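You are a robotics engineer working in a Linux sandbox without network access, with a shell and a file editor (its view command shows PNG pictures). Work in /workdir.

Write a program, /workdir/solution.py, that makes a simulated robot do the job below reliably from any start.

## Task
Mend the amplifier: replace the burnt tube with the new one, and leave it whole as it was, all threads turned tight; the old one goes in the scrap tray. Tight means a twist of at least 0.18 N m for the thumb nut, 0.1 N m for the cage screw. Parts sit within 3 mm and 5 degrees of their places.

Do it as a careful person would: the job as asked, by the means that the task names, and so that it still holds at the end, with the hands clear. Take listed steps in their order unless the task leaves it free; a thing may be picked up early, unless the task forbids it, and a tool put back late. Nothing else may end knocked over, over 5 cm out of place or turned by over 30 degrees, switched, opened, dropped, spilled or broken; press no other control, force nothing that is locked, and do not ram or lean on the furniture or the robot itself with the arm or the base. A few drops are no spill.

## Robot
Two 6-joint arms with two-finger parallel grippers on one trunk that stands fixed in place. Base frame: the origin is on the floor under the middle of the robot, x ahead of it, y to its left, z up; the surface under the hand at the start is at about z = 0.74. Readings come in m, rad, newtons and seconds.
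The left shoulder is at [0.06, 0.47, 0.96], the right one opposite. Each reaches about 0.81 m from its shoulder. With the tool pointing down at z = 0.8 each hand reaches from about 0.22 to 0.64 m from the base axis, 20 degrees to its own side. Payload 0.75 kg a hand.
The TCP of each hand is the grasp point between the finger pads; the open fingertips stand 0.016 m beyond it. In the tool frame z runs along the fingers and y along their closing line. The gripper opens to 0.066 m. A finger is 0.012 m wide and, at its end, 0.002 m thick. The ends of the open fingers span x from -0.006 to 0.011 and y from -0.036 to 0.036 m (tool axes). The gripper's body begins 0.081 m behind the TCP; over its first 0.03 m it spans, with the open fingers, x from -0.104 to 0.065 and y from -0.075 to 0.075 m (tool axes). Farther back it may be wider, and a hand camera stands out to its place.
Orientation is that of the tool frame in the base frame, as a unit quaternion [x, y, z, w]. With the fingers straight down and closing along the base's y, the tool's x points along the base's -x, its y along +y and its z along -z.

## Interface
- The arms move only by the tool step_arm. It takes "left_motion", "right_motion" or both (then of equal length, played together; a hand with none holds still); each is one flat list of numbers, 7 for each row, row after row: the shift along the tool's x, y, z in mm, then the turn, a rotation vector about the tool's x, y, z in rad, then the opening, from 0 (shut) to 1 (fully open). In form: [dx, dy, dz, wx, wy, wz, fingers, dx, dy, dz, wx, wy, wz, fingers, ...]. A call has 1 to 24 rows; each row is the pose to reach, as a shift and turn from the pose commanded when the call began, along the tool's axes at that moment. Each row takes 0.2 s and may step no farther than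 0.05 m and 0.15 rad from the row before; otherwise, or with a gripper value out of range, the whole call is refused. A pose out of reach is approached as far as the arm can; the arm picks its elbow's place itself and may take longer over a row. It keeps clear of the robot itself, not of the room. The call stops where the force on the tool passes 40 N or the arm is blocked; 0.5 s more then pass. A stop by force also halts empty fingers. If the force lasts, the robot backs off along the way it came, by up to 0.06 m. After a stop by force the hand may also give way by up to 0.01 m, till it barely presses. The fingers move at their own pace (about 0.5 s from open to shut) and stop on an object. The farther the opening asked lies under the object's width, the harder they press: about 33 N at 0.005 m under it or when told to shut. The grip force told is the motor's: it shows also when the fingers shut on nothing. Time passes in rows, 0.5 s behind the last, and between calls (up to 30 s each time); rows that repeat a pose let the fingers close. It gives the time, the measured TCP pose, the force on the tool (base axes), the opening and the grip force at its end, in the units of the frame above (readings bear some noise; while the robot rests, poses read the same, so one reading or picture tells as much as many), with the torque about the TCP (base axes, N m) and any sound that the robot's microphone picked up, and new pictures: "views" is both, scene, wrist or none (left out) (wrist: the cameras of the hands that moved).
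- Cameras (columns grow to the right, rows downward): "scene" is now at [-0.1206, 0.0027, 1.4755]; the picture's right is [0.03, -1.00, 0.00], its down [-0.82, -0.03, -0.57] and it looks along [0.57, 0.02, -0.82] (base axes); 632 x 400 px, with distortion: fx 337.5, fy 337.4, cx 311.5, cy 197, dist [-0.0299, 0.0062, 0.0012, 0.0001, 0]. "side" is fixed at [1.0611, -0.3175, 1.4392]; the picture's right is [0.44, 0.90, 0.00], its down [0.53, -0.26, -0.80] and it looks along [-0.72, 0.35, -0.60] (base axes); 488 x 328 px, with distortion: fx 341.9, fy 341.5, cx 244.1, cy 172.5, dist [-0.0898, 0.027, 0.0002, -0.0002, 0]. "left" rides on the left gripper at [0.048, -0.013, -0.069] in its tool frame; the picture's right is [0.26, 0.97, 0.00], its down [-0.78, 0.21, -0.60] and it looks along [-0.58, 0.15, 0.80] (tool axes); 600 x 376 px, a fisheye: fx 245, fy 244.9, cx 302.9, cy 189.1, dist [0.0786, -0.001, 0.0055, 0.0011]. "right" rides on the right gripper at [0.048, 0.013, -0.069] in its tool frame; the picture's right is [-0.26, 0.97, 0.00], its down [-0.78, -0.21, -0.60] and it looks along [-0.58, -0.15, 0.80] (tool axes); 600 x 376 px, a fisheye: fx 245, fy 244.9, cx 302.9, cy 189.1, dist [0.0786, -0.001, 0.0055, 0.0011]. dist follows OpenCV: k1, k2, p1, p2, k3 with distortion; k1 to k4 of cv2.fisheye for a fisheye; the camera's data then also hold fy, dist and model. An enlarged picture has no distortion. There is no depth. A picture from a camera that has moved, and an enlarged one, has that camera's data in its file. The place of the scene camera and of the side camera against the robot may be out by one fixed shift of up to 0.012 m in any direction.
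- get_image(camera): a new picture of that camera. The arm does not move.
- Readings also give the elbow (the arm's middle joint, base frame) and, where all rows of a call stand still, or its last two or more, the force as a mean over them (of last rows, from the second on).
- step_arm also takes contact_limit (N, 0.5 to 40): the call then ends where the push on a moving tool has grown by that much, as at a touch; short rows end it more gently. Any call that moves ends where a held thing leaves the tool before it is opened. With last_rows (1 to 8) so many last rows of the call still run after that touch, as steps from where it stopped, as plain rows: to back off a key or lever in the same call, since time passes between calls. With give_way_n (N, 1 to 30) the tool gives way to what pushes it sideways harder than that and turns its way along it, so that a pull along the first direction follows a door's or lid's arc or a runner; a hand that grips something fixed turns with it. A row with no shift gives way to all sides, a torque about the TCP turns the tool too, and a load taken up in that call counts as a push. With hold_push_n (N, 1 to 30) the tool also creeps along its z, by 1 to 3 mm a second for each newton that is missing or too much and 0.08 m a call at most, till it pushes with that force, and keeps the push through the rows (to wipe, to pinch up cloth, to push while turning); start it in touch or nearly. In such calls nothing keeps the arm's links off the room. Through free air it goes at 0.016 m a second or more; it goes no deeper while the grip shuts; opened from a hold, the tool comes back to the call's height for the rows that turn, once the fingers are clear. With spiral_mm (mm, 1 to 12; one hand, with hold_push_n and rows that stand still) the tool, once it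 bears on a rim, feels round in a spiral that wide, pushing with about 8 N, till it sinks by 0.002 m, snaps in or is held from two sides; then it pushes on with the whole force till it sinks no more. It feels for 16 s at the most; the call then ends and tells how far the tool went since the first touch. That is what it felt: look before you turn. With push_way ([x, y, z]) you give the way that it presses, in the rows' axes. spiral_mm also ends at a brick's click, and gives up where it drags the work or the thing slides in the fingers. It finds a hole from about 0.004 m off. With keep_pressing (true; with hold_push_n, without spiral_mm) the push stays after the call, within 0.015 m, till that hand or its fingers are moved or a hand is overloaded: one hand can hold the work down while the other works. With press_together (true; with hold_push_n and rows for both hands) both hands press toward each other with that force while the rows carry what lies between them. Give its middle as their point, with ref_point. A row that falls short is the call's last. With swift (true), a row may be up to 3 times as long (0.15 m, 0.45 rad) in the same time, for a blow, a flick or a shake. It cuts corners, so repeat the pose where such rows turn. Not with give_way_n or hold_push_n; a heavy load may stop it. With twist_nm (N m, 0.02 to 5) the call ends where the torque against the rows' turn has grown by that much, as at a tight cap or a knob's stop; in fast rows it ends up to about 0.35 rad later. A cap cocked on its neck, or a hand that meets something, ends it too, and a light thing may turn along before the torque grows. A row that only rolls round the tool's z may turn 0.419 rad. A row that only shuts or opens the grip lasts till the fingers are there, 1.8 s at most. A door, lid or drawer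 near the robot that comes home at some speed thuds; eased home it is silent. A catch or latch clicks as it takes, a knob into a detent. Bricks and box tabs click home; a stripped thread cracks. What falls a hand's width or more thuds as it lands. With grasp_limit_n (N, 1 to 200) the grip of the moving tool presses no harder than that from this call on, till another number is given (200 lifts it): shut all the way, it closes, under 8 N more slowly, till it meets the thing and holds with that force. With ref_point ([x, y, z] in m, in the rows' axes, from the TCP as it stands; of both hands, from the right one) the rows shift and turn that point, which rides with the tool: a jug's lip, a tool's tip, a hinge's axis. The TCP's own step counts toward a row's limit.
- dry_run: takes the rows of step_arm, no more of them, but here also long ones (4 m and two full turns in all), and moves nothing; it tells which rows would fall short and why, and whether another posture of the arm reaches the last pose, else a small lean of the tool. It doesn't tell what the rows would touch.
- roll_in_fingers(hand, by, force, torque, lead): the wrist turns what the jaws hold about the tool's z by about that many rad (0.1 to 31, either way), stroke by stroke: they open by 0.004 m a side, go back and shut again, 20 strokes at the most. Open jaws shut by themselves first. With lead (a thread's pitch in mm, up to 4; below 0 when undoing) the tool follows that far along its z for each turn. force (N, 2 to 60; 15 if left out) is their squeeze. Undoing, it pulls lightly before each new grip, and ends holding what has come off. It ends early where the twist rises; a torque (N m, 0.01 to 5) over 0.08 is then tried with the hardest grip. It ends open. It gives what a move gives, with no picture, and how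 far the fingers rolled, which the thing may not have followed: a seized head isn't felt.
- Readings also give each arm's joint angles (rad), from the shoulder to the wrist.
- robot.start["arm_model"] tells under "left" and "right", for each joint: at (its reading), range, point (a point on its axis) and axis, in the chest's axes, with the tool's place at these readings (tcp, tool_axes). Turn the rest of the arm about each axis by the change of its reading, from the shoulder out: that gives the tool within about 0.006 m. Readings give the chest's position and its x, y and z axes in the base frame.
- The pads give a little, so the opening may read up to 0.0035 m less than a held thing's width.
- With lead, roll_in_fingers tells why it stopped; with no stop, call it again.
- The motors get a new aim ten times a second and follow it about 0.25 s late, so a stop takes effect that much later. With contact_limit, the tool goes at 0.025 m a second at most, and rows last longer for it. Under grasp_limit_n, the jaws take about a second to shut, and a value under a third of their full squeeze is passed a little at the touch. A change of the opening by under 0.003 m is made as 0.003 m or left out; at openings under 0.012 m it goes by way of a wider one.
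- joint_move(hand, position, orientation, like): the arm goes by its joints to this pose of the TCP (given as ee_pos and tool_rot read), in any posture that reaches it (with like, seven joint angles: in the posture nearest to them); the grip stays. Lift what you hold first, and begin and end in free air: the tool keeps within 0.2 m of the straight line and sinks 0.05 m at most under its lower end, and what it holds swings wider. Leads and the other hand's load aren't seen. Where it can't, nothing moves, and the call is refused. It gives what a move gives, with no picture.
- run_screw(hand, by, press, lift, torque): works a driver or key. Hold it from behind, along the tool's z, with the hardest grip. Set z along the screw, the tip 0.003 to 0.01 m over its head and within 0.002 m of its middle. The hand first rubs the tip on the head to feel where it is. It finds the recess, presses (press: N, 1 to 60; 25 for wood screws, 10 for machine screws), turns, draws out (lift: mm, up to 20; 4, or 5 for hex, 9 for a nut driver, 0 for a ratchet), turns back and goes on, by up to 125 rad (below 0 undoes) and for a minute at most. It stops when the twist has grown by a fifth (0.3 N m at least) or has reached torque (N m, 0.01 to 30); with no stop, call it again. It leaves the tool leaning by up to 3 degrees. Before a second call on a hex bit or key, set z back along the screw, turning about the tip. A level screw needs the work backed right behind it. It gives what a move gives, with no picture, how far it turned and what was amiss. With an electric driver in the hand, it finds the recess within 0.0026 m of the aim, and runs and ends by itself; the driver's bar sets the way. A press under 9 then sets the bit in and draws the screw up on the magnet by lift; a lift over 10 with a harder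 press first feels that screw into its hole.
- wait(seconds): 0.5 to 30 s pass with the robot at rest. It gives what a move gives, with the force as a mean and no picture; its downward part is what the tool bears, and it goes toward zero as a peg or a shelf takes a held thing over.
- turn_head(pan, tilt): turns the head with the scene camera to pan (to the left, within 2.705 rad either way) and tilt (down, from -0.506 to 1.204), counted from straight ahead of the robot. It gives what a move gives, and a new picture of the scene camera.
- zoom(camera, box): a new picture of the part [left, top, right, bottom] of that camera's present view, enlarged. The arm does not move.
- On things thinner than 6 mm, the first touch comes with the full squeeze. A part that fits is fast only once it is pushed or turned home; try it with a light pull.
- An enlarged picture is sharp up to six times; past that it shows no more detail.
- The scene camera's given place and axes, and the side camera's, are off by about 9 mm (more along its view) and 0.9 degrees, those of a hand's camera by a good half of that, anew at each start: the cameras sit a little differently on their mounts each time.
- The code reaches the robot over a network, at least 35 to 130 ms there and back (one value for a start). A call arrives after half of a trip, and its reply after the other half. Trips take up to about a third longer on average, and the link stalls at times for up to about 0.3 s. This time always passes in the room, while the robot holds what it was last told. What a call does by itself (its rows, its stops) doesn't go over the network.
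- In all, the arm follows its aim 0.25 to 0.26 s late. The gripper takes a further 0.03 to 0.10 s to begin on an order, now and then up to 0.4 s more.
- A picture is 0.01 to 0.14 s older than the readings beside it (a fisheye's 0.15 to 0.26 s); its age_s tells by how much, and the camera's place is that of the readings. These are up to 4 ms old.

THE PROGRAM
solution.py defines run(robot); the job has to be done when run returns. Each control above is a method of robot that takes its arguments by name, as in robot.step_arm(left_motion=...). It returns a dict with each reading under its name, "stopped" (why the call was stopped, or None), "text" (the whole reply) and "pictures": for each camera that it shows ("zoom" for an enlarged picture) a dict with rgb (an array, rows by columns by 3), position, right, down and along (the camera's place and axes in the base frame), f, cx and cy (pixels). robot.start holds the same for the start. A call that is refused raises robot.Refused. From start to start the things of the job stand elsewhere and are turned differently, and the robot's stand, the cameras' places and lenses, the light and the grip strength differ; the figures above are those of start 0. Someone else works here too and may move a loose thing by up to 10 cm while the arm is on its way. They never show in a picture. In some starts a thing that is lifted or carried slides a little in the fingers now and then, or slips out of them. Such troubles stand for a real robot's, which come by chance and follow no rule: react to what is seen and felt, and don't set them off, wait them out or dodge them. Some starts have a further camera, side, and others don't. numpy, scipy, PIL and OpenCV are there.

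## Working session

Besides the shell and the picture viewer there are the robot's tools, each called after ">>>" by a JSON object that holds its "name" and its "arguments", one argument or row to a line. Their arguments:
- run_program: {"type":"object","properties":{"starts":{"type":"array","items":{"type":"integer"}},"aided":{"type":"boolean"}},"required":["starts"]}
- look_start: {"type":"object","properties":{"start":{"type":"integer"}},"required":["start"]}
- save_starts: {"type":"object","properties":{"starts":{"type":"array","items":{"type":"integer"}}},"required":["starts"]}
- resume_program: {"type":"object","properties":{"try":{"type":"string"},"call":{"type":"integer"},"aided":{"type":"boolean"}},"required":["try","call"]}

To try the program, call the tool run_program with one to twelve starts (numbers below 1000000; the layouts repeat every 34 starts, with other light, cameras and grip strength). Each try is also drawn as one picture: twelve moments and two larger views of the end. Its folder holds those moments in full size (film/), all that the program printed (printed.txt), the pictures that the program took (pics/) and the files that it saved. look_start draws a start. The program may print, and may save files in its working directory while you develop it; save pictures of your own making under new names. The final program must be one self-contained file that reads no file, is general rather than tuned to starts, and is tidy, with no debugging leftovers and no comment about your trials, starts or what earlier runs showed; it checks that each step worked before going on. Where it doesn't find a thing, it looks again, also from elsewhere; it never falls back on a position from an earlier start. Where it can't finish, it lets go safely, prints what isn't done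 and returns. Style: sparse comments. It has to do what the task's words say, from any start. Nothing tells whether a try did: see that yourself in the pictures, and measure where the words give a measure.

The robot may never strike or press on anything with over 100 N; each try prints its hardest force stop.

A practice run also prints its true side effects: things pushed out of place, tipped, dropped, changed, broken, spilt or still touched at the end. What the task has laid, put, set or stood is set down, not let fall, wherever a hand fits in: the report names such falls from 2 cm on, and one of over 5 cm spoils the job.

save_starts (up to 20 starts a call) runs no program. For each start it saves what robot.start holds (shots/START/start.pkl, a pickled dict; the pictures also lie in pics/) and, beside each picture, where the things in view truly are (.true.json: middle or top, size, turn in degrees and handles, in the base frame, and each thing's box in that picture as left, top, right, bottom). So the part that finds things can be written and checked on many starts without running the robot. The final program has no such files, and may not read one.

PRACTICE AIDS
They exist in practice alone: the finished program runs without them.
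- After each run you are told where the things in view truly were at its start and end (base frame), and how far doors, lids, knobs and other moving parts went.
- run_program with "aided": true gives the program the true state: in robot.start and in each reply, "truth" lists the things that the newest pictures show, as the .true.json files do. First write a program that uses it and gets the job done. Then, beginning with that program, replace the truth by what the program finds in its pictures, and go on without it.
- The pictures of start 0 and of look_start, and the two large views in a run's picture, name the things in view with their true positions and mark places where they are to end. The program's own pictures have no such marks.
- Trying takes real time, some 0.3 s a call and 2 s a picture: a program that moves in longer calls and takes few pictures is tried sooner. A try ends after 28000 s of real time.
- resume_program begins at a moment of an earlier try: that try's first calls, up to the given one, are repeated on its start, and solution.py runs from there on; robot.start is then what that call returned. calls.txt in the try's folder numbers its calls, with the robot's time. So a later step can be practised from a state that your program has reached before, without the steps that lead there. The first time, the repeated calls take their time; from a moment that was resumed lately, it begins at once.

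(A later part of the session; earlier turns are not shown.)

```bash
cd /workdir && cat src/e_find.py src/f_thread.py src/h_run.py
```

```text
# ---------------------------------------------------------------- maps of level planes

class Plan:
    """A square grid over a part of the table; rows run along x."""

    def __init__(self, xs, ys, pitch):
        self.origin, self.pitch = np.array([xs[0], ys[0]]), pitch
        self.xy = np.stack(np.meshgrid(np.arange(*xs, pitch), np.arange(*ys, pitch), indexing='ij'), -1)

    def points(self, z):
        return np.dstack([self.xy, np.full(self.xy.shape[:2], z)])

    def paint(self, view, z, farthest=0.6):
        """The log colours that a view gives the plane at a height; NaN where it shows nothing."""
        points = self.points(z)
        uv, way = view.project(points), view.eye - points
        shown = view.inside(uv, 4) & (norm(way) < farthest) & (unit(way)[..., 2] > 0.45) & (view.sample(view.fingers, uv) == 0)
        colours = np.log(view.sample(view.rgb, uv).astype(np.float32) + 14)
        return np.where(shown[..., None], colours, np.float32('nan'))

    def at(self, image, points):
        index = (np.asarray(points)[..., :2] - self.origin) / self.pitch
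        return ndimage.map_coordinates(image, np.moveaxis(index, -1, 0), order=1, mode='nearest')


def middle(stack, share=0.5):
    """A quantile over the first axis that leaves out NaN."""
    count = np.isfinite(stack).sum(0)
    return np.take_along_axis(np.sort(stack, 0), (share * np.maximum(count - 1, 0) + 0.5).astype(int)[None], 0)[0]


def find_cage(views, height, xs=(0.1, 0.72), ys=(-0.4, 0.62)):
    """The cage, by two light screw heads on a dark strap at a height; its y points away from the robot."""
    plan = Plan(xs, ys, 0.002)
    round_it = [(np.round(4.2 * np.cos(a)).astype(int), np.round(4.2 * np.sin(a)).astype(int)) for a in np.arange(8) * np.pi / 4]
    greys = np.stack([plan.paint(view, height + 0.003, 0.45).mean(-1) for view in views])
    dots = [cv2.blur(g, (3, 3)) - np.max([np.roll(g, step, (0, 1)) for step in round_it], 0) for g in np.nan_to_num(greys, nan=9.0)]
    dots = np.where(np.isfinite(greys), np.clip(dots, 0, 0.3), np.nan)
    dot = np.nansum(dots, 0) / (np.isfinite(dots).sum(0) + 2)
    grey = np.nan_to_num(middle(greys), nan=5.0)
    peaks = np.argwhere(dot == ndimage.maximum_filter(dot, 9))
    peaks = peaks[np.argsort(-dot[tuple(peaks.T)])[:40]]
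    best, pose = 0.0, None
    for i, a in enumerate(peaks):
        for b in peaks[:i]:
            A, B = plan.xy[tuple(a)], plan.xy[tuple(b)]
            strap = plan.at(grey, A + np.r_[0.07:0.25:0.02, 0.75:0.94:0.02][:, None] * (B - A))
            score = np.sqrt(dot[tuple(a)] * dot[tuple(b)]) / (1 + (strap.std() / 0.15) ** 2)
            if abs(norm(B - A) - 2 * SCREW_SPAN) < 0.007 and strap.mean() < np.median(grey) - 0.2 and score > best:
                best, pose = score, flat_pose(*(A + B) / 2, height, heading(B - A))
    if pose is not None and pose[:2, 1] @ pose[:2, 3] < 0:
        pose = pose @ frame(rot(Z * np.pi))
    return pose, best


def screw_heads(cage, view):
    """Where the heads that lie on the cage's strap are, and the merits of their fits."""
    poses, merits = zip(*(fit(head_shape, cage @ post, [view], (3.5, 3.5, 0), grain=0.4) for post in POSTS))
    return np.array(poses)[:, :3, 3], merits


def fit_cage(cage, view, way, coarse, fine):
    """The cage in a picture of its front, sought also along a direction, and how well its screw heads agree.

    Bars and rims repeat, so the bright heads tell which is which.
    """
    found = []
    for step in (0, 1, -1, 2, -2, 3, -3):
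        pose = fit(cage_frame_shape, cage @ shift(*way * step * 0.008), [view], *coarse, 0.7)[0]
        pose = fit(cage_face_shape, pose, [view], (BARS / 2, 0, 2), (0, 1, 0), 0.6)[0]
        found += [(sum(screw_heads(M, view)[1]), M) for M in (pose @ shift(k * BARS * MM, 0, 0) for k in range(-2, 3))]
        merit, best = max(found, key=lambda pair: pair[0] - 6 * norm((pair[1] - cage)[:3, 3]))
        if merit > 1.15:
            break
    return fit(cage_face_shape, best, [view], *fine, 0.4)[0], merit


class Table(Plan):
    """Brightness, redness and yellowness of a level plane in one camera, each against the bare table."""

    def __init__(self, views, amp, z=TABLE, tint=None):
        super().__init__((0.1, 0.76), (-0.66, 0.78), 0.003)
        self.z = z
        u, v, _ = np.moveaxis(apply(inv(amp), self.points(z)), -1, 0)
        out = np.maximum(np.abs(u) - 0.14, np.abs(v - 0.036) - 0.095)
        self.amp = out < 0.004
        band = (out > 0.02) & (out < 0.3) & (v < 0.13) & (self.xy[..., 0] > 0.2)
        mix = np.array([[1 / 3, 1, 0], [1 / 3, -1, 1], [1 / 3, 0, -1]], np.float32)
        maps = np.stack([self.paint(view, z) @ mix for view in views])
        self.tint = np.nanmedian(maps[:, band, 1:], (0, 1)) if tint is None else tint
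        maps[..., 1:] -= self.tint
        for colours in maps:
            plain = band & (norm(colours[..., 1:]) < 0.06)
            colours[..., 0] -= np.median(colours[plain, 0]) if plain.sum() > 200 else np.nan
        self.bright, self.red, self.yellow = np.moveaxis(middle(maps), -1, 0)

    @cached_property
    def tray(self):
        """The yellow tray with what lies in it."""
        return ndimage.binary_closing(ndimage.binary_opening(self.yellow > 0.4), np.ones((3, 3)), 8)

    @cached_property
    def room(self):
        """How far each spot is from the nearest one that is not bare table."""
        bare = (np.abs(self.bright + 0.07) < 0.37) & (self.red + self.yellow > -0.15) & (np.maximum(self.red, self.yellow) < 0.13)
        return ndimage.distance_transform_edt(np.pad(ndimage.median_filter(bare, 5) & ~self.amp, 1))[1:-1, 1:-1] * self.pitch

    def free_spots(self, length, width, yaws, margin, step=5):
        """Poses at which an oblong (mm) lies on bare table, and the room that is left round it."""
        cover = np.stack(np.meshgrid(np.linspace(-length, length, 11), np.linspace(-width, width, 5), 0), -1).reshape(-1, 3) * MM / 2
        middles = self.points(self.z)[::step, ::step][self.room[::step, ::step] > width * MM / 2 + margin]
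        for yaw in yaws:
            rooms = self.at(self.room, middles[:, None] + cover @ rot(Z * yaw).T).min(1)
            yield from ((flat_pose(*p, yaw), room) for p, room in zip(middles, rooms) if room > margin)

    def oblongs(self, inner, outer, length, width, count=4):
        """Where an oblong (mm) covers most of one map while a band round it covers most of another."""
        reach = int((np.hypot(length, width) / 2 + 14) * MM / self.pitch)
        grid = np.stack(np.mgrid[-reach:reach + 1, -reach:reach + 1], -1) * self.pitch / MM
        yaws, scores = np.arange(0, np.pi, np.pi / 36), []
        for yaw in yaws:
            out = np.max(np.abs(grid @ rot(Z * yaw)[:2, :2]) - [length / 2, width / 2], -1)
            scores.append(np.prod([cv2.filter2D(image.astype(np.float32), -1, part / part.sum(), borderType=cv2.BORDER_CONSTANT)
                                   for image, part in ((inner, out <= 0), (outer, (out > 5) & (out < 14)))], 0))
        score, yaw, found = np.max(scores, 0), yaws[np.argmax(scores, 0)], []
        while len(found) < count and score.max() > 0.2:
            best = np.unravel_index(score.argmax(), score.shape)
            found.append(flat_pose(*self.xy[best], self.z, yaw[best]))
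            score[norm(self.xy - self.xy[best]) < 0.4 * length * MM + 0.01] = 0
        return found


def sight(shape, pose, views, reach, top, grain=0.2):
    """Where a round part is: it is fitted in each view alone, and the rays through its top are crossed."""
    for within in (reach, 1.5):
        fits = [fit(shape, pose, [view], (within, within, 0), grain=grain) for view in views]
        merit = min(merit for _, merit in fits)
        eyes = np.array([view.eye for view in views])
        rays = unit(np.array([apply(M, Z * top * MM) for M, _ in fits]) - eyes)
        point = meet(eyes, rays)
        pose = moved(pose, point - apply(pose, Z * top * MM))
    return pose, merit * (norm(np.cross(point - eyes, rays)).max() < 2 * MM)


def facing(views, point, count):
    """The nearest views that show a point."""
    shown = [v for v in views if v.inside(v.project(point), 30) and not v.hides(point[None])[0]]
    return sorted(shown, key=lambda v: norm(v.eye - point))[:count]


def find_tube(table, views, allowed):
    """A dark grey tube that lies on the table or stands in the block, and the merit of its fit."""
    dark = np.nan_to_num(-table.bright - 3 * (table.red + table.yellow), nan=1).clip(0, 1)
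    wide = ndimage.minimum_filter(ndimage.uniform_filter(dark * ~table.amp, 3) > 0.5, 19)
    wide = ndimage.maximum_filter(wide, 21) | ndimage.binary_dilation(table.amp, iterations=4)
    guesses = [(M @ frame(rot(Z * turn) @ rot(Y * 1.66)) @ shift(0, 0, -0.033), (5, 8, 14), (18, 6, 0))
               for M in table.oblongs(dark * (allowed & ~wide), np.where(wide, 0.6, 1 - dark), 72, 22) for turn in (0, np.pi)]
    guesses += [(moved(M, Z * 0.004), (10, 10, 3), (0, 0, 0))
                for M in table.oblongs(table.yellow < 0.06, (table.yellow > 0.08) & (table.bright > 0), 24, 24, 2)]
    fits = [fit(tube_shape, fit(tube_shape, M, near, *limits, 1.4)[0], near, *np.multiply(limits, 0.6), 0.7)
            for M, *limits in guesses if len(near := facing(views, M[:3, 3], 4)) > 1]
    # The screwdriver's handle is grey as well, but has orange ends.
    orange = lambda M: (table.at(np.nan_to_num(table.red), apply(M, np.outer(np.linspace(-0.012, 0.078, 30), Z))) > 0.3).sum() > 1
    return max((found for found in fits if not orange(found[0])), key=lambda found: found[1], default=(None, 0.0))


def find_tray(table, views):
    """The middle of the yellow tray's rim, and the merit of its fit."""
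    yellow = table.yellow > 0.4
    fits = [fit(tray_shape, M, near, (14, 14, 0), (0, 0, 8), 0.7)
            for M in table.oblongs(yellow, ~yellow, 110, 140, 2) if (near := facing(views, M[:3, 3], 5))]
    return max(fits, key=lambda found: found[1], default=(None, 0.0))


# ---------------------------------------------------------------- threads

TURNS = 6
PITCH = 1 * MM
STROKE = 2.9


class Thread:
    """A screw or nut that one hand turns with its fingers; the seat is the middle of its underside when tight."""

    def __init__(self, arm, seat, width, height, rise=0.0):
        self.arm, self.seat, self.width, self.height, self.rise = arm, seat.copy(), width, height, rise
        self.opening = width + 0.008
        # A tall part bears more lean, which keeps the arm away from full stretch.
        self.upright = arm.leaned(frame(DOWN, seat + Z * 0.004 + TIPS), 0.28 + 20 * height)[:3, :3]
        self.slope = norm(self.upright[:2, 2])

    def pose(self, roll, tips):
        """The hand about the part, with its fingertips at a height over the seat."""
        pivot = min(self.rise + self.height / 2, tips + 8 * MM)
        axis = frame(self.upright, self.seat + Z * pivot) @ shift(0, 0, pivot - tips - TIP)
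        return self.arm.rolled(axis, roll) @ shift(-0.8 * MM, 0, 0)

    def lowest(self, pose):
        corners = [(x, s * (self.opening / 2 + 0.002), TIP) for x in finger_section(TIP, 0)[:2] for s in (1, -1)]
        return apply(pose, corners)[:, 2].min()

    def level_roll(self, wanted):
        """A roll near the wanted one; a leaning hand grips with both fingers at one height."""
        if self.slope < 0.06:
            return wanted
        rolls = np.arange(-STROKE, STROKE + 0.05, 0.1)
        return min(rolls, key=lambda r: abs(self.pose(r, 0)[2, 1]) + 0.03 * abs(r - wanted))

    def feel_seat(self):
        arm, pose = self.arm, self.pose(self.level_roll(self.arm.q[5]), 0)
        arm.set_grip(self.opening)
        arm.hover(pose, 8 * MM + self.rise)
        if arm.lower(pose, 7 * MM) < -4.5 * MM:
            raise Trouble('nothing is under the fingers')
        self.seat[2] = self.lowest(arm.pose)

    def stand_up(self, roll):
        """Close the fingers bit by bit round a screw that leans in its hole, which tips it in."""
        arm = self.arm
        pose = self.pose(roll, 0.0025 + 0.015 * abs(self.pose(roll, 0)[2, 1])) @ shift(-1.5 * MM, 0, 0)
        arm.set_grip(0.036)
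        arm.hover(pose, 0.012, within=1.5 * MM)
        arm.lower(pose)
        for width in np.linspace(0.028, self.width + 0.002, 5):
            arm.set_grip(width)
        arm.let_go(0.036, 0.016)

    def take(self, roll, clear=0.0):
        """Let go, turn the open hand to a roll and grip again, so far clear of the seat."""
        arm, roll = self.arm, self.level_roll(roll)
        spare = 0.3 * (self.rise + self.height - 4 * MM)
        low = max(clear + 0.3 * MM + spare, self.slope * (0.003 + spare))
        for attempt in range(16):
            if arm.grip == 0:
                arm.set_grip(self.opening)
            miss = arm.place(self.pose(roll, low))
            slack = attempt * 0.06 * MM
            if clear and self.lowest(arm.pose) - self.seat[2] < 0.2 * MM and miss[2] > 0.5 * MM:
                arm.bias[2] += 0.4 * MM
            if norm(miss[:2]) < 1.3 * MM + slack and -0.8 * MM - spare - slack < miss[2] < (0.6 * MM + spare + slack if clear else 1):
                arm.set_grip(0)
                if arm.holds(self.width):
                    return
        raise Trouble('the fingers do not get hold of a threaded part')

    def turn(self, way, most=2 * STROKE, **options):
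        """One stroke, tightening if way is 1; tells the turns made."""
        arm, spin = self.arm, way * self.arm.chain.spin
        self.take(-spin * STROKE, PITCH * (way > 0))
        begin = arm.q[5]
        # A leaning grip wobbles, and the head creeps out of the fingers the farther it is turned.
        room = self.rise - PITCH * (way > 0) + self.height - 1.2 * MM - self.slope * (self.width + MM)
        angle = np.clip(room / (0.22 * self.width * self.slope + 1e-9), 1.3, min(STROKE - spin * begin, most))
        arm.roll(begin + spin * angle, **options)
        turns = max(0, abs(arm.q[5] - begin) - (0 if arm.holds(self.width) else 0.6)) / (2 * np.pi)
        self.rise = float(np.clip(self.rise - way * turns * PITCH, 0, TURNS * PITCH))
        return turns

    def undo(self, turns):
        for _ in range(30):
            turns -= self.turn(-1, 2 * np.pi * turns)
            if turns < 0.05:
                return
        raise Trouble('a thread does not come undone')

    def twist(self, angle, step, **options):
        """A short tightening turn with the deepest grip; tells whether it was stopped."""
        arm, spin = self.arm, self.arm.chain.spin
        self.take(float(np.clip(arm.q[5], -1.2, 1.2)))
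        arm.roll(arm.aim[5] + spin * angle, step, **options)
        return 'torque' in arm.cell.cut

    def do_up(self, torque):
        """Turn the part down till it resists with a torque, then as tight as the fingers can."""
        turns = 0.0
        # The wrist's torque cannot be told in a far leaning hand, so there the turns are counted.
        while self.slope < 0.12 or turns < TURNS + 2:
            if turns > 2.5 * TURNS:
                raise Trouble('a thread does not come tight')
            turns += max(0.1, self.turn(1, twist_nm=0.085))
            if self.arm.cell.cut and self.rise < 1.5 * MM:
                self.rise = 0.0
                self.twist(1.0, 0.2)
                if self.twist(0.6, 0.08, twist_nm=torque):
                    break
        for _ in range(3):
            self.twist(0.7, 0.2)


def run(robot):
    job = Job(robot)
    steps = job.steps()
    while steps and job.attempt(*steps[0]):
        steps.pop(0)
    if steps:
        job.attempt('draw back', job.back_off, 1)
        job.attempt('set down what the hands hold', job.empty_hands)
    job.attempt('clear the hands', job.clear_hands)
    print('Not done: ' + '; '.join(text for text, _ in steps) if steps else 'The amplifier is mended.')
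```

```bash
cd /workdir && sed -n 1,450p src/g_job.py
```

```text
# ---------------------------------------------------------------- the job

# Left-hand poses (x, y, yaw) for a look over the table; the right hand mirrors them.
SURVEY_POSES = [(0.44, 0.42, -2.2), (0.44, 0.24, -1.2), (0.30, 0.10, -2.4), (0.26, 0.12, -0.9), (0.27, 0.26, -0.3), (0.27, 0.42, 0.5)]
HIGH = 0.98
GROUND = box(shift(0, 0, TABLE), (4000, 4000, 200), (0, 0, -100))
ROBOT = box(shift(0, 0, TABLE), (310, 1200, 280), (0, 0, 0))
SCREW, GLASS, BASE = 0.011, 0.026, 0.033
END_VIEW = frame(rot(Y * 0.35) @ down(np.pi), (0.22, -0.02, 0.05))

# Where a tube changes hands, and the tool's poses on it: over its top, and across its base.
MEETING = frame(rot(-X * np.pi / 4), (0.28, 0, 1.0))
END_GRIP = frame(DOWN, Z * 0.046) @ shift(-0.003, 0, -TIP)
PADS = np.array([0.0023, 0, 0.005])
SIDE_GRIP = frame(np.c_[Z, X, Y], Z * 0.009) @ shift(*-PADS)
TUBE_POINTS = np.vstack([ring(radius, z, count=12)[:, :3] for radius, z in ((4, -14), (10, -10), (16.5, 0), (16.5, 18), (13, 61), (9, 70), (0, 74))])


class Job:
    def __init__(self, robot):
        self.cell = Cell(robot)
        self.left, self.right = self.cell.arms
        self.views, self.amp, self.tables, self.threads, self.tight, self.grips, self.homes, self.parked = ({} for _ in range(8))
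        self.deck = self.burnt = self.white = self.plugged = self.part = self.holes = self.heads = None
        self.head_error = self.end_error = np.eye(4)

    # ------------------------------------------------------------ getting to know the place

    def calibrate(self):
        cell, views = self.cell, []
        for arm in cell.arms:
            cell.anchor(arm, arm.q + arm.sag(arm.q))
        for k in range(len(CALIBRATION_POSES)):
            paths = {}
            for arm, index in zip(cell.arms, (k, k - 7)):
                x, y, z, yaw, *lean = CALIBRATION_POSES[index]
                paths[arm] = arm.route(frame(down(arm.sign * yaw, (arm.sign * lean[0], lean[1], 0)), (x, arm.sign * y, z)))
            cell.play(paths, hold=3)
            for arm in cell.arms:
                if arm.adrift:
                    cell.anchor(arm, arm.q + arm.sag(arm.q))
                views.append(cell.look(arm))
        self.views = {arm: [view for view in views if view.owner is arm] for arm in cell.arms}
        masks = {arm: own_parts(own) for arm, own in self.views.items()}
        if fit_errors(cell.arms, views, pair_up(views, [features(view, masks[view.owner]) for view in views])) < 1500:
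            raise Trouble('the pictures have too little in common')

    def rest(self, arm):
        arm.travel(frame(down(-0.5 * arm.sign), (0.3, 0.38 * arm.sign, 1.06)), HIGH + 0.03)

    def survey(self, arm):
        """New pictures of a hand's side of the table."""
        self.rest(self.right if arm is self.left else self.left)
        if arm.held is None:
            arm.set_grip(OPEN)
        views = []
        for x, y, yaw in SURVEY_POSES:
            upright = down(arm.sign * yaw)
            arm.travel(arm.leaned(frame(rot(upright[:, 1] * 0.3) @ upright, (x, arm.sign * y, 1.05))), HIGH + 0.03, hold=2)
            views.append(self.cell.look(arm))
        if arm.held is None:
            self.views[arm] = views
        return views

    def find_amp(self):
        amp, merit = find_cage(self.views[self.left] + self.views[self.right], STRAP)
        if merit < 0.04:
            for arm in self.cell.arms:
                self.survey(arm)
            raise Trouble('the amplifier is not in sight')
        for arm in self.cell.arms:
            views = facing(self.views[arm], amp[:3, 3], 6)
            self.amp[arm] = fit(cage_shape, amp, views, (6, 6, 5), (0, 0, 2), 0.7)[0] if len(views) > 1 else amp
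            self.tables[arm] = Table(self.views[arm], self.amp[arm])
        self.note_seat()

    def look_round(self, arm, shape, guess, top, radius):
        """Find a round part from above, from sides that cancel the camera's own error."""
        point, views = apply(guess, Z * top * MM), []
        for roll in arm.three_rolls():
            hover = arm.over(point + Z * 0.022, roll)
            if views:
                arm.roll(roll, hold=1)
            elif norm((hover - arm.pose)[:2, 3]) < 0.02:
                arm.go(arm.rolled(hover, arm.q[5]))
                arm.roll(roll, hold=1)
            else:
                arm.travel(hover, HIGH, hold=2)
            views.append(self.cell.zoom(arm, point, radius + 6 * MM))
        pose, merit = sight(shape, guess, views, 6, top)
        return pose if merit > (0.36 if shape is screw_shape else 0.2) else None

    # ------------------------------------------------------------ screws

    def thread_of(self, post):
        """Bring the better placed hand over a screw."""
        rise = self.threads[post].rise if post in self.threads else 0.0
        lean = lambda arm: norm(arm.leaned(frame(DOWN, (self.amp[arm] @ POSTS[post])[:3, 3] + TIPS))[:2, 2]) + 1e-3 * (arm.sign > 0) * (2 * post - 1)
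        arm = min(self.cell.arms, key=lean)
        self.rest(self.right if arm is self.left else self.left)
        for attempt in range(5):
            arm.set_grip(0.04)
            head = self.look_round(arm, screw_shape, self.amp[arm] @ POSTS[post] @ shift(0, 0, rise), 4, 0.008)
            note('head', None if head is None else (head - self.tight.get(post, head))[:3, 3] * 1000)
            if head is not None and norm((head - self.tight.setdefault(post, head))[:2, 3]) < 1.6 * MM:
                break
            if rise < 0.005 or attempt == 4:
                raise Trouble('a cage screw does not stand in its hole')
            for roll in (-0.8, 0.8):
                self.threads[post].stand_up(roll + 0.6 * attempt - 0.9)
        thread = self.threads[post] = Thread(arm, head[:3, 3] - Z * rise, SCREW, 0.004, rise)
        thread.feel_seat()
        return thread

    def undo_screw(self, post, spare=0.4):
        thread = self.thread_of(post)
        thread.undo(TURNS + spare - thread.rise / PITCH)
        thread.arm.let_go(thread.opening, 0.03)

    def do_screw(self, post):
        thread = self.thread_of(post)
        thread.do_up(0.1)
        self.check_down(thread, screw_shape, self.tight[post], 0.008)

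    def check_down(self, thread, shape, tight, radius):
        """Let go of a threaded part and see that it stands as low as it did at first."""
        thread.arm.let_go(thread.width + 0.02, 0.03)
        now = self.look_round(thread.arm, shape, tight, thread.height / MM, radius)
        note('down', None if now is None else (now - tight)[:3, 3] * 1000)
        if now is None or (now - tight)[2, 3] > 0.003:
            thread.rise = TURNS * PITCH if now is None else min((now - tight)[2, 3], TURNS * PITCH)
            raise Trouble('a thread has not gone down')

    # ------------------------------------------------------------ carrying and parking

    def obstacles(self, arm, but=None):
        """Boxes round the amplifier and what is parked."""
        return amp_boxes(self.amp[arm]) + [ROBOT] + [b for part, pose in self.parked.items() if part is not but for b in part.boxes(pose)]

    def parking(self, part, held, boxes):
        """A place on bare table for a part that the left hand holds."""
        arm, amp = self.left, self.amp[self.left]
        shoulder, hand = arm.chain.points[1], hand_points(part.grip + 0.012)
        rim = oblong(*part.size[:2], 0, count=6)[:, :3]

        def cost(spot):
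            pose, room = spot
            free = clearance(apply(pose, rim), boxes)
            return (0.3 * abs(norm((pose[:3, 3] - shoulder)[:2]) - 0.4) - 2 * min(room, part.margin) - min(free, part.distance)
                    + 0.2 * (apply(inv(amp), pose[:3, 3])[:2] + [0.15, -0.02]).clip(0).sum() + 0.01 * abs(heading(pose[:2, 0] @ amp[:2, :2])))

        yaws = heading(amp[:, 0]) + np.radians([0, 22, 45, 68, 90, 112])
        for pose, _ in sorted(self.tables[arm].free_spots(*part.size[:2], yaws, 0.008), key=cost):
            pose = moved(pose, Z * part.origin)
            grip = pose @ inv(held)
            if (all(arm.reaches(moved(grip, Z * up)) for up in (0, 0.14)) and clearance(apply(grip, hand), boxes) > 0.015
                    and clearance(apply(pose, rim), boxes) > 0.02 and arm.allowed(moved(grip, -X * 0.01))):
                return pose
        raise Trouble(f'there is no room for the {part.name}')

    def grasp(self, arm, pose, part, width, clear, spare=0.016, within=1.2 * MM):
        """Come down on a part from a clear height and grip it."""
        arm.set_grip(width + spare)
        arm.travel(arm.above(pose, clear + 0.014), HIGH)
        arm.hover(pose, clear, within=1.5 * MM)
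        if arm.lower(pose, step=6 * MM) > 4 * MM:
            arm.go(arm.above(pose, clear + 0.014))
            raise Trouble('something is in the way of the fingers')
        if norm(gap(arm.pose, pose)[:3] * [1, 1, 0.4]) > within:
            arm.hover(pose, within=within, upright=0.4)
        arm.set_grip(0)
        if not arm.holds(width):
            arm.let_go(width + spare, clear + 0.014)
            raise Trouble('the fingers did not get hold')
        arm.held = inv(arm.pose) @ part
        arm.held[1, 3] = 0

    def park(self, part):
        arm = self.left
        spot = self.parking(part, arm.held, self.obstacles(arm))
        pose, foot = spot @ inv(arm.held), apply(arm.held, -Z * part.origin)
        if part is CAGE:
            arm.go(arm.raised(moved(arm.pose, (pose - arm.pose)[:3, 3] * [0.6, 0.6, 0]), 0), step=0.02)
        arm.travel(moved(pose, Z * 0.035), max(arm.height() - 0.004, HIGH - 0.03), step=0.02)
        arm.hover(moved(pose, Z * 0.018), point=foot, within=2 * MM)
        if arm.lower(pose, 0.004, foot) > 0.016:
            raise Trouble(f'the {part.name} does not reach the table')
        now = arm.pose @ arm.held
        self.parked[part] = flat_pose(*now[:2, 3], spot[2, 3], heading(now[:, 0]))
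        arm.let_go(part.grip + 0.016)

    def on_table(self, part):
        """Whether a part lies on the table; one that has slipped out may be back at its place instead."""
        fallen = self.cell.fallen
        if fallen is not None:
            self.parked[part] = flat_pose(*fallen[:2, 3], TABLE + part.origin, heading(fallen[:, 0]))
            try:
                self.find_part(part)
                self.cell.fallen = None
            except Trouble:
                del self.parked[part]
        return part in self.parked

    def lift(self, part):
        {CAGE: self.lift_cage, NUT: self.lift_nut, BAR: self.lift_bar}[part]()

    def take_off(self, part):
        self.part = part
        if self.left.held is None:
            if self.on_table(part):
                return
            self.lift(part)
        self.park(part)

    def obtain(self, part):
        self.part = part
        if self.left.held is None:
            (self.fetch if self.on_table(part) else self.lift)(part)

    def look_about(self, arm, point, height):
        """Wide pictures all round a spot."""
        arm.set_grip(OPEN)
        if clearance(np.r_[point[:2], STRAP][None], amp_boxes(self.amp[arm])) < 0.1:
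            height = max(height, 0.945)
        views = []
        for roll in arm.three_rolls():
            if views:
                arm.roll(roll, hold=1)
            else:
                arm.travel(arm.over(np.r_[point[:2], height], roll), HIGH, hold=2)
            views.append(self.cell.look(arm))
        return views

    def table_in(self, arm, views, z):
        return Table(views, self.amp[arm], z, self.tables[arm].tint)

    def spot_part(self, part, views):
        """Where a parked part lies in some views, or None."""
        last = self.parked[part]
        if part is CAGE:
            guesses = [find_cage(views, TABLE + part.origin, (0.1, 0.72), (-0.1, 0.8))[0]]
        else:
            table = self.table_in(self.left, views, TABLE + part.size[2] * MM)
            odd = (np.abs(table.bright) > 0.4) | (np.hypot(table.red, table.yellow) > 0.17)
            guesses = table.oblongs(odd & (self.tables[self.left].room > 0), ~odd & np.isfinite(table.red), *np.multiply(part.size[:2], 0.9))
        guesses = [last] + [moved(M, Z * (last - M)[2, 3]) for M in guesses if M is not None]
        fits = [fit(part.shape, M, views, (9, 9, 0), (0, 0, 6 * (part is not NUT)), 0.7)
                for M in guesses if clearance(M[None, :3, 3], amp_boxes(self.amp[self.left])) > 0.01]
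        pose, merit = max(fits, key=lambda found: found[1] - 0.3 * norm((found[0] - last)[:3, 3]), default=(last, 0.0))
        turn = heading(last[:, 0]) - heading(pose[:, 0])
        return pose @ frame(rot(Z * (turn if part is NUT else turn - wrap(turn, np.pi)))) if merit > part.merit else None

    def find_part(self, part):
        arm = self.left
        for _ in range(3):
            last = self.parked[part]
            pose = self.spot_part(part, self.look_about(arm, last[:3, 3], 0.98 if part is CAGE else 0.93))
            if pose is None:
                pose = self.spot_part(part, self.survey(arm))
            if pose is not None:
                self.parked[part] = pose
                if norm((pose - last)[:2, 3]) < 0.03:
                    return pose
        raise Trouble(f'the {part.name} is not in sight')

    def fetch(self, part):
        """Take a parked part up again, with the grip that it came off with."""
        arm, found = self.left, self.find_part(part)
        boxes, hand = self.obstacles(arm, part), hand_points(part.grip + 0.016)

        def merit(turn):
            pose = found @ frame(rot(Z * turn)) @ self.grips[part]
            return min(clearance(apply(pose, hand), boxes), 0.02) - 0.002 * abs(turn) - (not all(arm.reaches(moved(pose, Z * up)) for up in (0, 0.1)))

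        found = found @ frame(rot(Z * max(np.arange(-np.pi, np.pi, np.pi / 8 if part is NUT else np.pi), key=merit)))
        pose = found @ self.grips[part]
        pose = moved(pose, Z * max(0, TABLE + 0.002 - apply(pose, hand)[:, 2].min()))
        self.grasp(arm, pose, found, part.grip, 0.026 if part is CAGE else 0.018)
        del self.parked[part]

    def in_hand(self, part, guess, *ranges):
        """How the left camera sees the part that its hand holds; a wider range has to fit clearly better."""
        arm = self.left
        view = self.cell.zoom(arm, (arm.pose @ guess)[:3, 3], 0.032 if part is NUT else 0.06)
        fits = [fit(part.shape, arm.pose @ guess, [view], *limits, 0.3) for limits in ranges]
        pose, merit = fits[int(np.argmax([merit - 0.04 * k for k, (_, merit) in enumerate(fits)]))]
        return inv(arm.pose) @ pose, merit

    def pull_off_stud(self, part, pose):
        """Lift a gripped part straight off the stud, noting how it sat; tells whether it came."""
        arm = self.left
        arm.held, start = inv(arm.pose) @ pose, arm.pose
        if self.cell.fallen is None:
            self.grips[part] = shift(*-inv(arm.held)[:2, 3], 0) @ inv(arm.held)
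            self.homes[part] = pose, arm.held, *self.in_hand(part, arm.held, ((2, 2, 1), (0, 0, 2 * (part is BAR))))
        arm.go(moved(start, Z * 0.016), step=0.004, hold=1)
        if (arm.pose - start)[2, 3] < 0.006 or not arm.holds(part.grip):
            return False
        arm.go(arm.raised(start, 0.045), step=0.008)
        return True

    def put_over_stud(self, part, entry):
        """Fetch a part and bring it down over the stud, which it meets at a height."""
        arm, (home, held, first, clear) = self.left, self.homes[part]
        self.obtain(part)
        arm.travel(arm.raised(home @ inv(arm.held), 0.045), HIGH - 0.02, step=0.02, hold=1)
        for _ in range(4):
            seen, merit = self.in_hand(part, arm.held @ inv(held) @ first, ((4, 0, 1), (0, 0, 0)), ((6, 0, 10), (0, 10, 0)))
            if merit > 0.6 * clear:
                arm.held = held @ inv(first) @ seen
            if self.insert(arm, home @ inv(arm.held), arm.held[:3, 3], entry) < 0.003:
                return
            arm.go(arm.raised(arm.pose, 0.03), step=0.008, hold=1)
        raise Trouble(f'the {part.name} does not go over the stud')

    def insert(self, arm, pose, point, entry, depth=0.0):
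        """Lower a held part past an entry, feeling round if it rests there; tells how high it has stayed."""
        arm.hover(moved(pose, Z * (entry + 0.006)), point=point, within=1.0 * MM, upright=0.25)
        first = max(entry - 0.008, depth)
        if arm.lower(moved(pose, Z * first), 0.002, point) + first < entry - 0.004:
            return arm.lower(moved(pose, Z * depth), 0.004, point) + depth
        arm.feel_in()
        return arm.height(point) - apply(pose, point)[2]

    # ------------------------------------------------------------ the cage

    def front_view(self, cage):
        corners = apply(self.head_error @ cage, [(x, y, z) for x in (-0.126, 0.126) for y, z in ((-0.051, -0.124), (-0.051, 0), (0.03, 0))])
        return self.cell.zoom(None, corners, 0.04 if self.holes is None else 0.025).without(self.head_error)

    def end_view(self, cage):
        arm = self.right
        pose = arm.leaned(self.amp[arm] @ END_VIEW, 0.5)
        if norm((pose - arm.pose)[:3, 3]) > 0.04:
            arm.set_grip(OPEN)
            arm.travel(pose, HIGH + 0.03, hold=2)
        corners = apply(cage, [(x, y, z) for y in (-0.051, 0.051) for x, z in ((0.126, -0.124), (0.126, 0), (-0.126, 0))])
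        return self.cell.zoom(arm, corners, 0.02).without(self.end_error)

    def note_seat(self):
        """Learn where the head's and the right hand's camera see the seated cage and its screws."""
        amp = self.amp[self.left]
        self.rest(self.left)
        view = self.end_view(amp)
        cage = fit(cage_frame_shape, self.amp[self.right], [view], (7, 7, 7), (2, 1, 2), 0.6)[0]
        self.end_error = fit(cage_face_shape, cage, [view], (2, 2, 2), (1, 1, 1), 0.3)[0] @ inv(amp)
        self.rest(self.right)
        for _ in range(2):
            view = self.front_view(amp)
            cage, merit = fit_cage(amp, view, Y, ((20, 6, 0), (0, 0, 2)), ((2.5, 6, 6), (1, 1, 1)))
            note('seat', merit, gap(amp, cage) * 1000)
            if merit < 1.0:
                raise Trouble('the head camera does not make out the cage')
            self.head_error, self.holes = self.head_error @ cage @ inv(amp), apply(amp @ inv(cage), screw_heads(cage, view)[0])

    def see_cage(self, closely=True):
        """Correct the held cage's place in the fingers from its front and, for depth, from its end."""
        arm = self.left
        cage = arm.pose @ arm.held
        views = ([self.end_view(cage)] if closely else []) + [self.front_view(cage)]
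        cage, merit = fit_cage(cage, views[-1], Z, ((14, 0, 6), (0, 6, 0)), ((2, 0, 2), (0.6, 1, 1)))
        if closely:
            cage = fit(cage_frame_shape, cage, views, (2, 7, 7), (2.5, 1, 1.5), 0.6)[0]
            cage = fit(cage_face_shape, cage, views, (2, 2, 2), (1, 1, 1), 0.3)[0]
        if merit > 0.95:
            arm.held = inv(arm.pose) @ cage
        self.heads, merits = screw_heads(arm.pose @ arm.held, views[-1])
        note('heads', round(merit, 2), np.round(merits, 2), ((self.heads - self.holes) @ self.amp[arm][:3, :3] * 1000).round(1).tolist(), np.degrees(gap(cage, self.amp[arm])[3:]).round(1))
        return arm.pose @ arm.held

    def lift_cage(self):
        arm, amp = self.left, self.amp[self.left]
        self.rest(self.right)
        grips = [shift(0, 0, 0.022) @ frame(rot(-Y * lean) @ DOWN) for lean in np.arange(0, 0.85, 0.02)]
        self.grips[CAGE] = next((g for g in grips if arm.bend(moved(amp @ g, Z * 0.145)) > 0.75), grips[-1])
        self.grasp(arm, amp @ self.grips[CAGE], amp, CAGE.grip, 0.026, 0.024, 2 * MM)
        seated, arm.load = arm.pose, Z * 3.0
        arm.go(moved(seated, Z * 0.018), step=0.004, hold=1)
        rises = apply(self.see_cage(False), [post[:3, 3] for post in POSTS])[:, 2] - amp[2, 3]
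        note('rises', rises * 1000)
        if rises.min() < 0.009:
            arm.go(seated, step=0.004)
            arm.let_go(CAGE.grip + 0.02)
            for post in np.flatnonzero(rises < 0.009):
                self.undo_screw(post, 1.5)
            raise Trouble('the cage was held down')
        arm.go(*[moved(seated, Z * up - 0.004 * amp[:3, 1]) for up in (0.04, 0.145)], step=0.012)

    def line_up_cage(self):
        """Lower the cage in steps till its screws have entered their posts; tells the hand's pose at the seat."""
        arm, amp = self.left, self.amp[self.left]
        self.see_cage()
        goal = amp @ inv(arm.held)
        for attempt in range(12):
            arm.hover(moved(goal, Z * 0.022), point=arm.held[:3, 3], within=1.0 * MM, upright=0.25)
            for up, within in ((0.017, 2.0), (0.0125, 1.0), (0.008, 1.7)):
                arm.lower(moved(goal, Z * up), point=arm.held[:3, 3])
                cage = self.see_cage()
                off, tilt = self.holes - self.heads, gap(cage, amp)[3:5]
                # Any lower, a screw may catch in its thread and hold the cage down.
                if off[:, 2].max() > -0.0065:
                    return goal
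                if max(norm(off[:, :2]).max(), 0.11 * norm(tilt)) > (within + 0.08 * attempt) * MM:
                    break
            else:
                break
            if off[:, 2].max() > -0.0095:
                arm.go(moved(arm.pose, Z * 0.01), step=0.004)
            if up > 0.01:
                yaw = (off[1] - off[0]) @ amp[:3, 1] / (2 * SCREW_SPAN)
                goal = nudged(goal @ arm.held, 0.7 * np.r_[off.mean(0) + Z * up, tilt, yaw]) @ inv(arm.held)
        return goal

    def cage_on(self):
        arm, amp = self.left, self.amp[self.left]
        self.rest(self.right)
        self.obtain(CAGE)
        over = lambda up: amp @ shift(0, -0.0045, up) @ inv(arm.held)
        arm.load, top = Z * 3.0, over(0.145)
        arm.go(arm.raised(arm.pose, (top - arm.pose)[2, 3]), step=0.02)
        arm.go(arm.raised(moved(top, (arm.pose - top)[:3, 3] * [0.4, 0.4, 0]), 0), top, step=0.02, hold=2)
        self.see_cage(False)
        arm.bias = np.zeros(3)
        arm.go(over(0.145), over(0.035), step=0.012, hold=2)
        goal = self.line_up_cage()
        for attempt in range(6):
            if attempt % 3 == 2:
                arm.feel_in()
            else:
                arm.lower(goal, 0.004, arm.held[:3, 3])
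            if (self.see_cage() - amp)[2, 3] < 0.003:
                arm.let_go(CAGE.grip + 0.02)
                return self.rest(self.right)
            if attempt % 3 != 1:
                arm.go(amp @ shift(0, 0, 0.008) @ inv(arm.held), step=0.003, hold=1)
                goal = amp @ inv(arm.held)
        raise Trouble('the cage does not go down on its pins')

    # ------------------------------------------------------------ the nut and the bar

    def lift_nut(self):
        arm, amp = self.left, self.amp[self.left]
        arm.set_grip(0.045)
        rise = self.threads[NUT].rise if NUT in self.threads else 0.0
        nut = self.look_round(arm, nut_shape, amp @ STUD @ shift(0, 0, rise), 16, 0.016)
        if nut is None:
            raise Trouble('the thumb nut is not in sight')
        self.deck = moved(amp, (self.tight.setdefault(NUT, nut) - amp @ STUD)[:3, 3] * [1, 1, 0])
```

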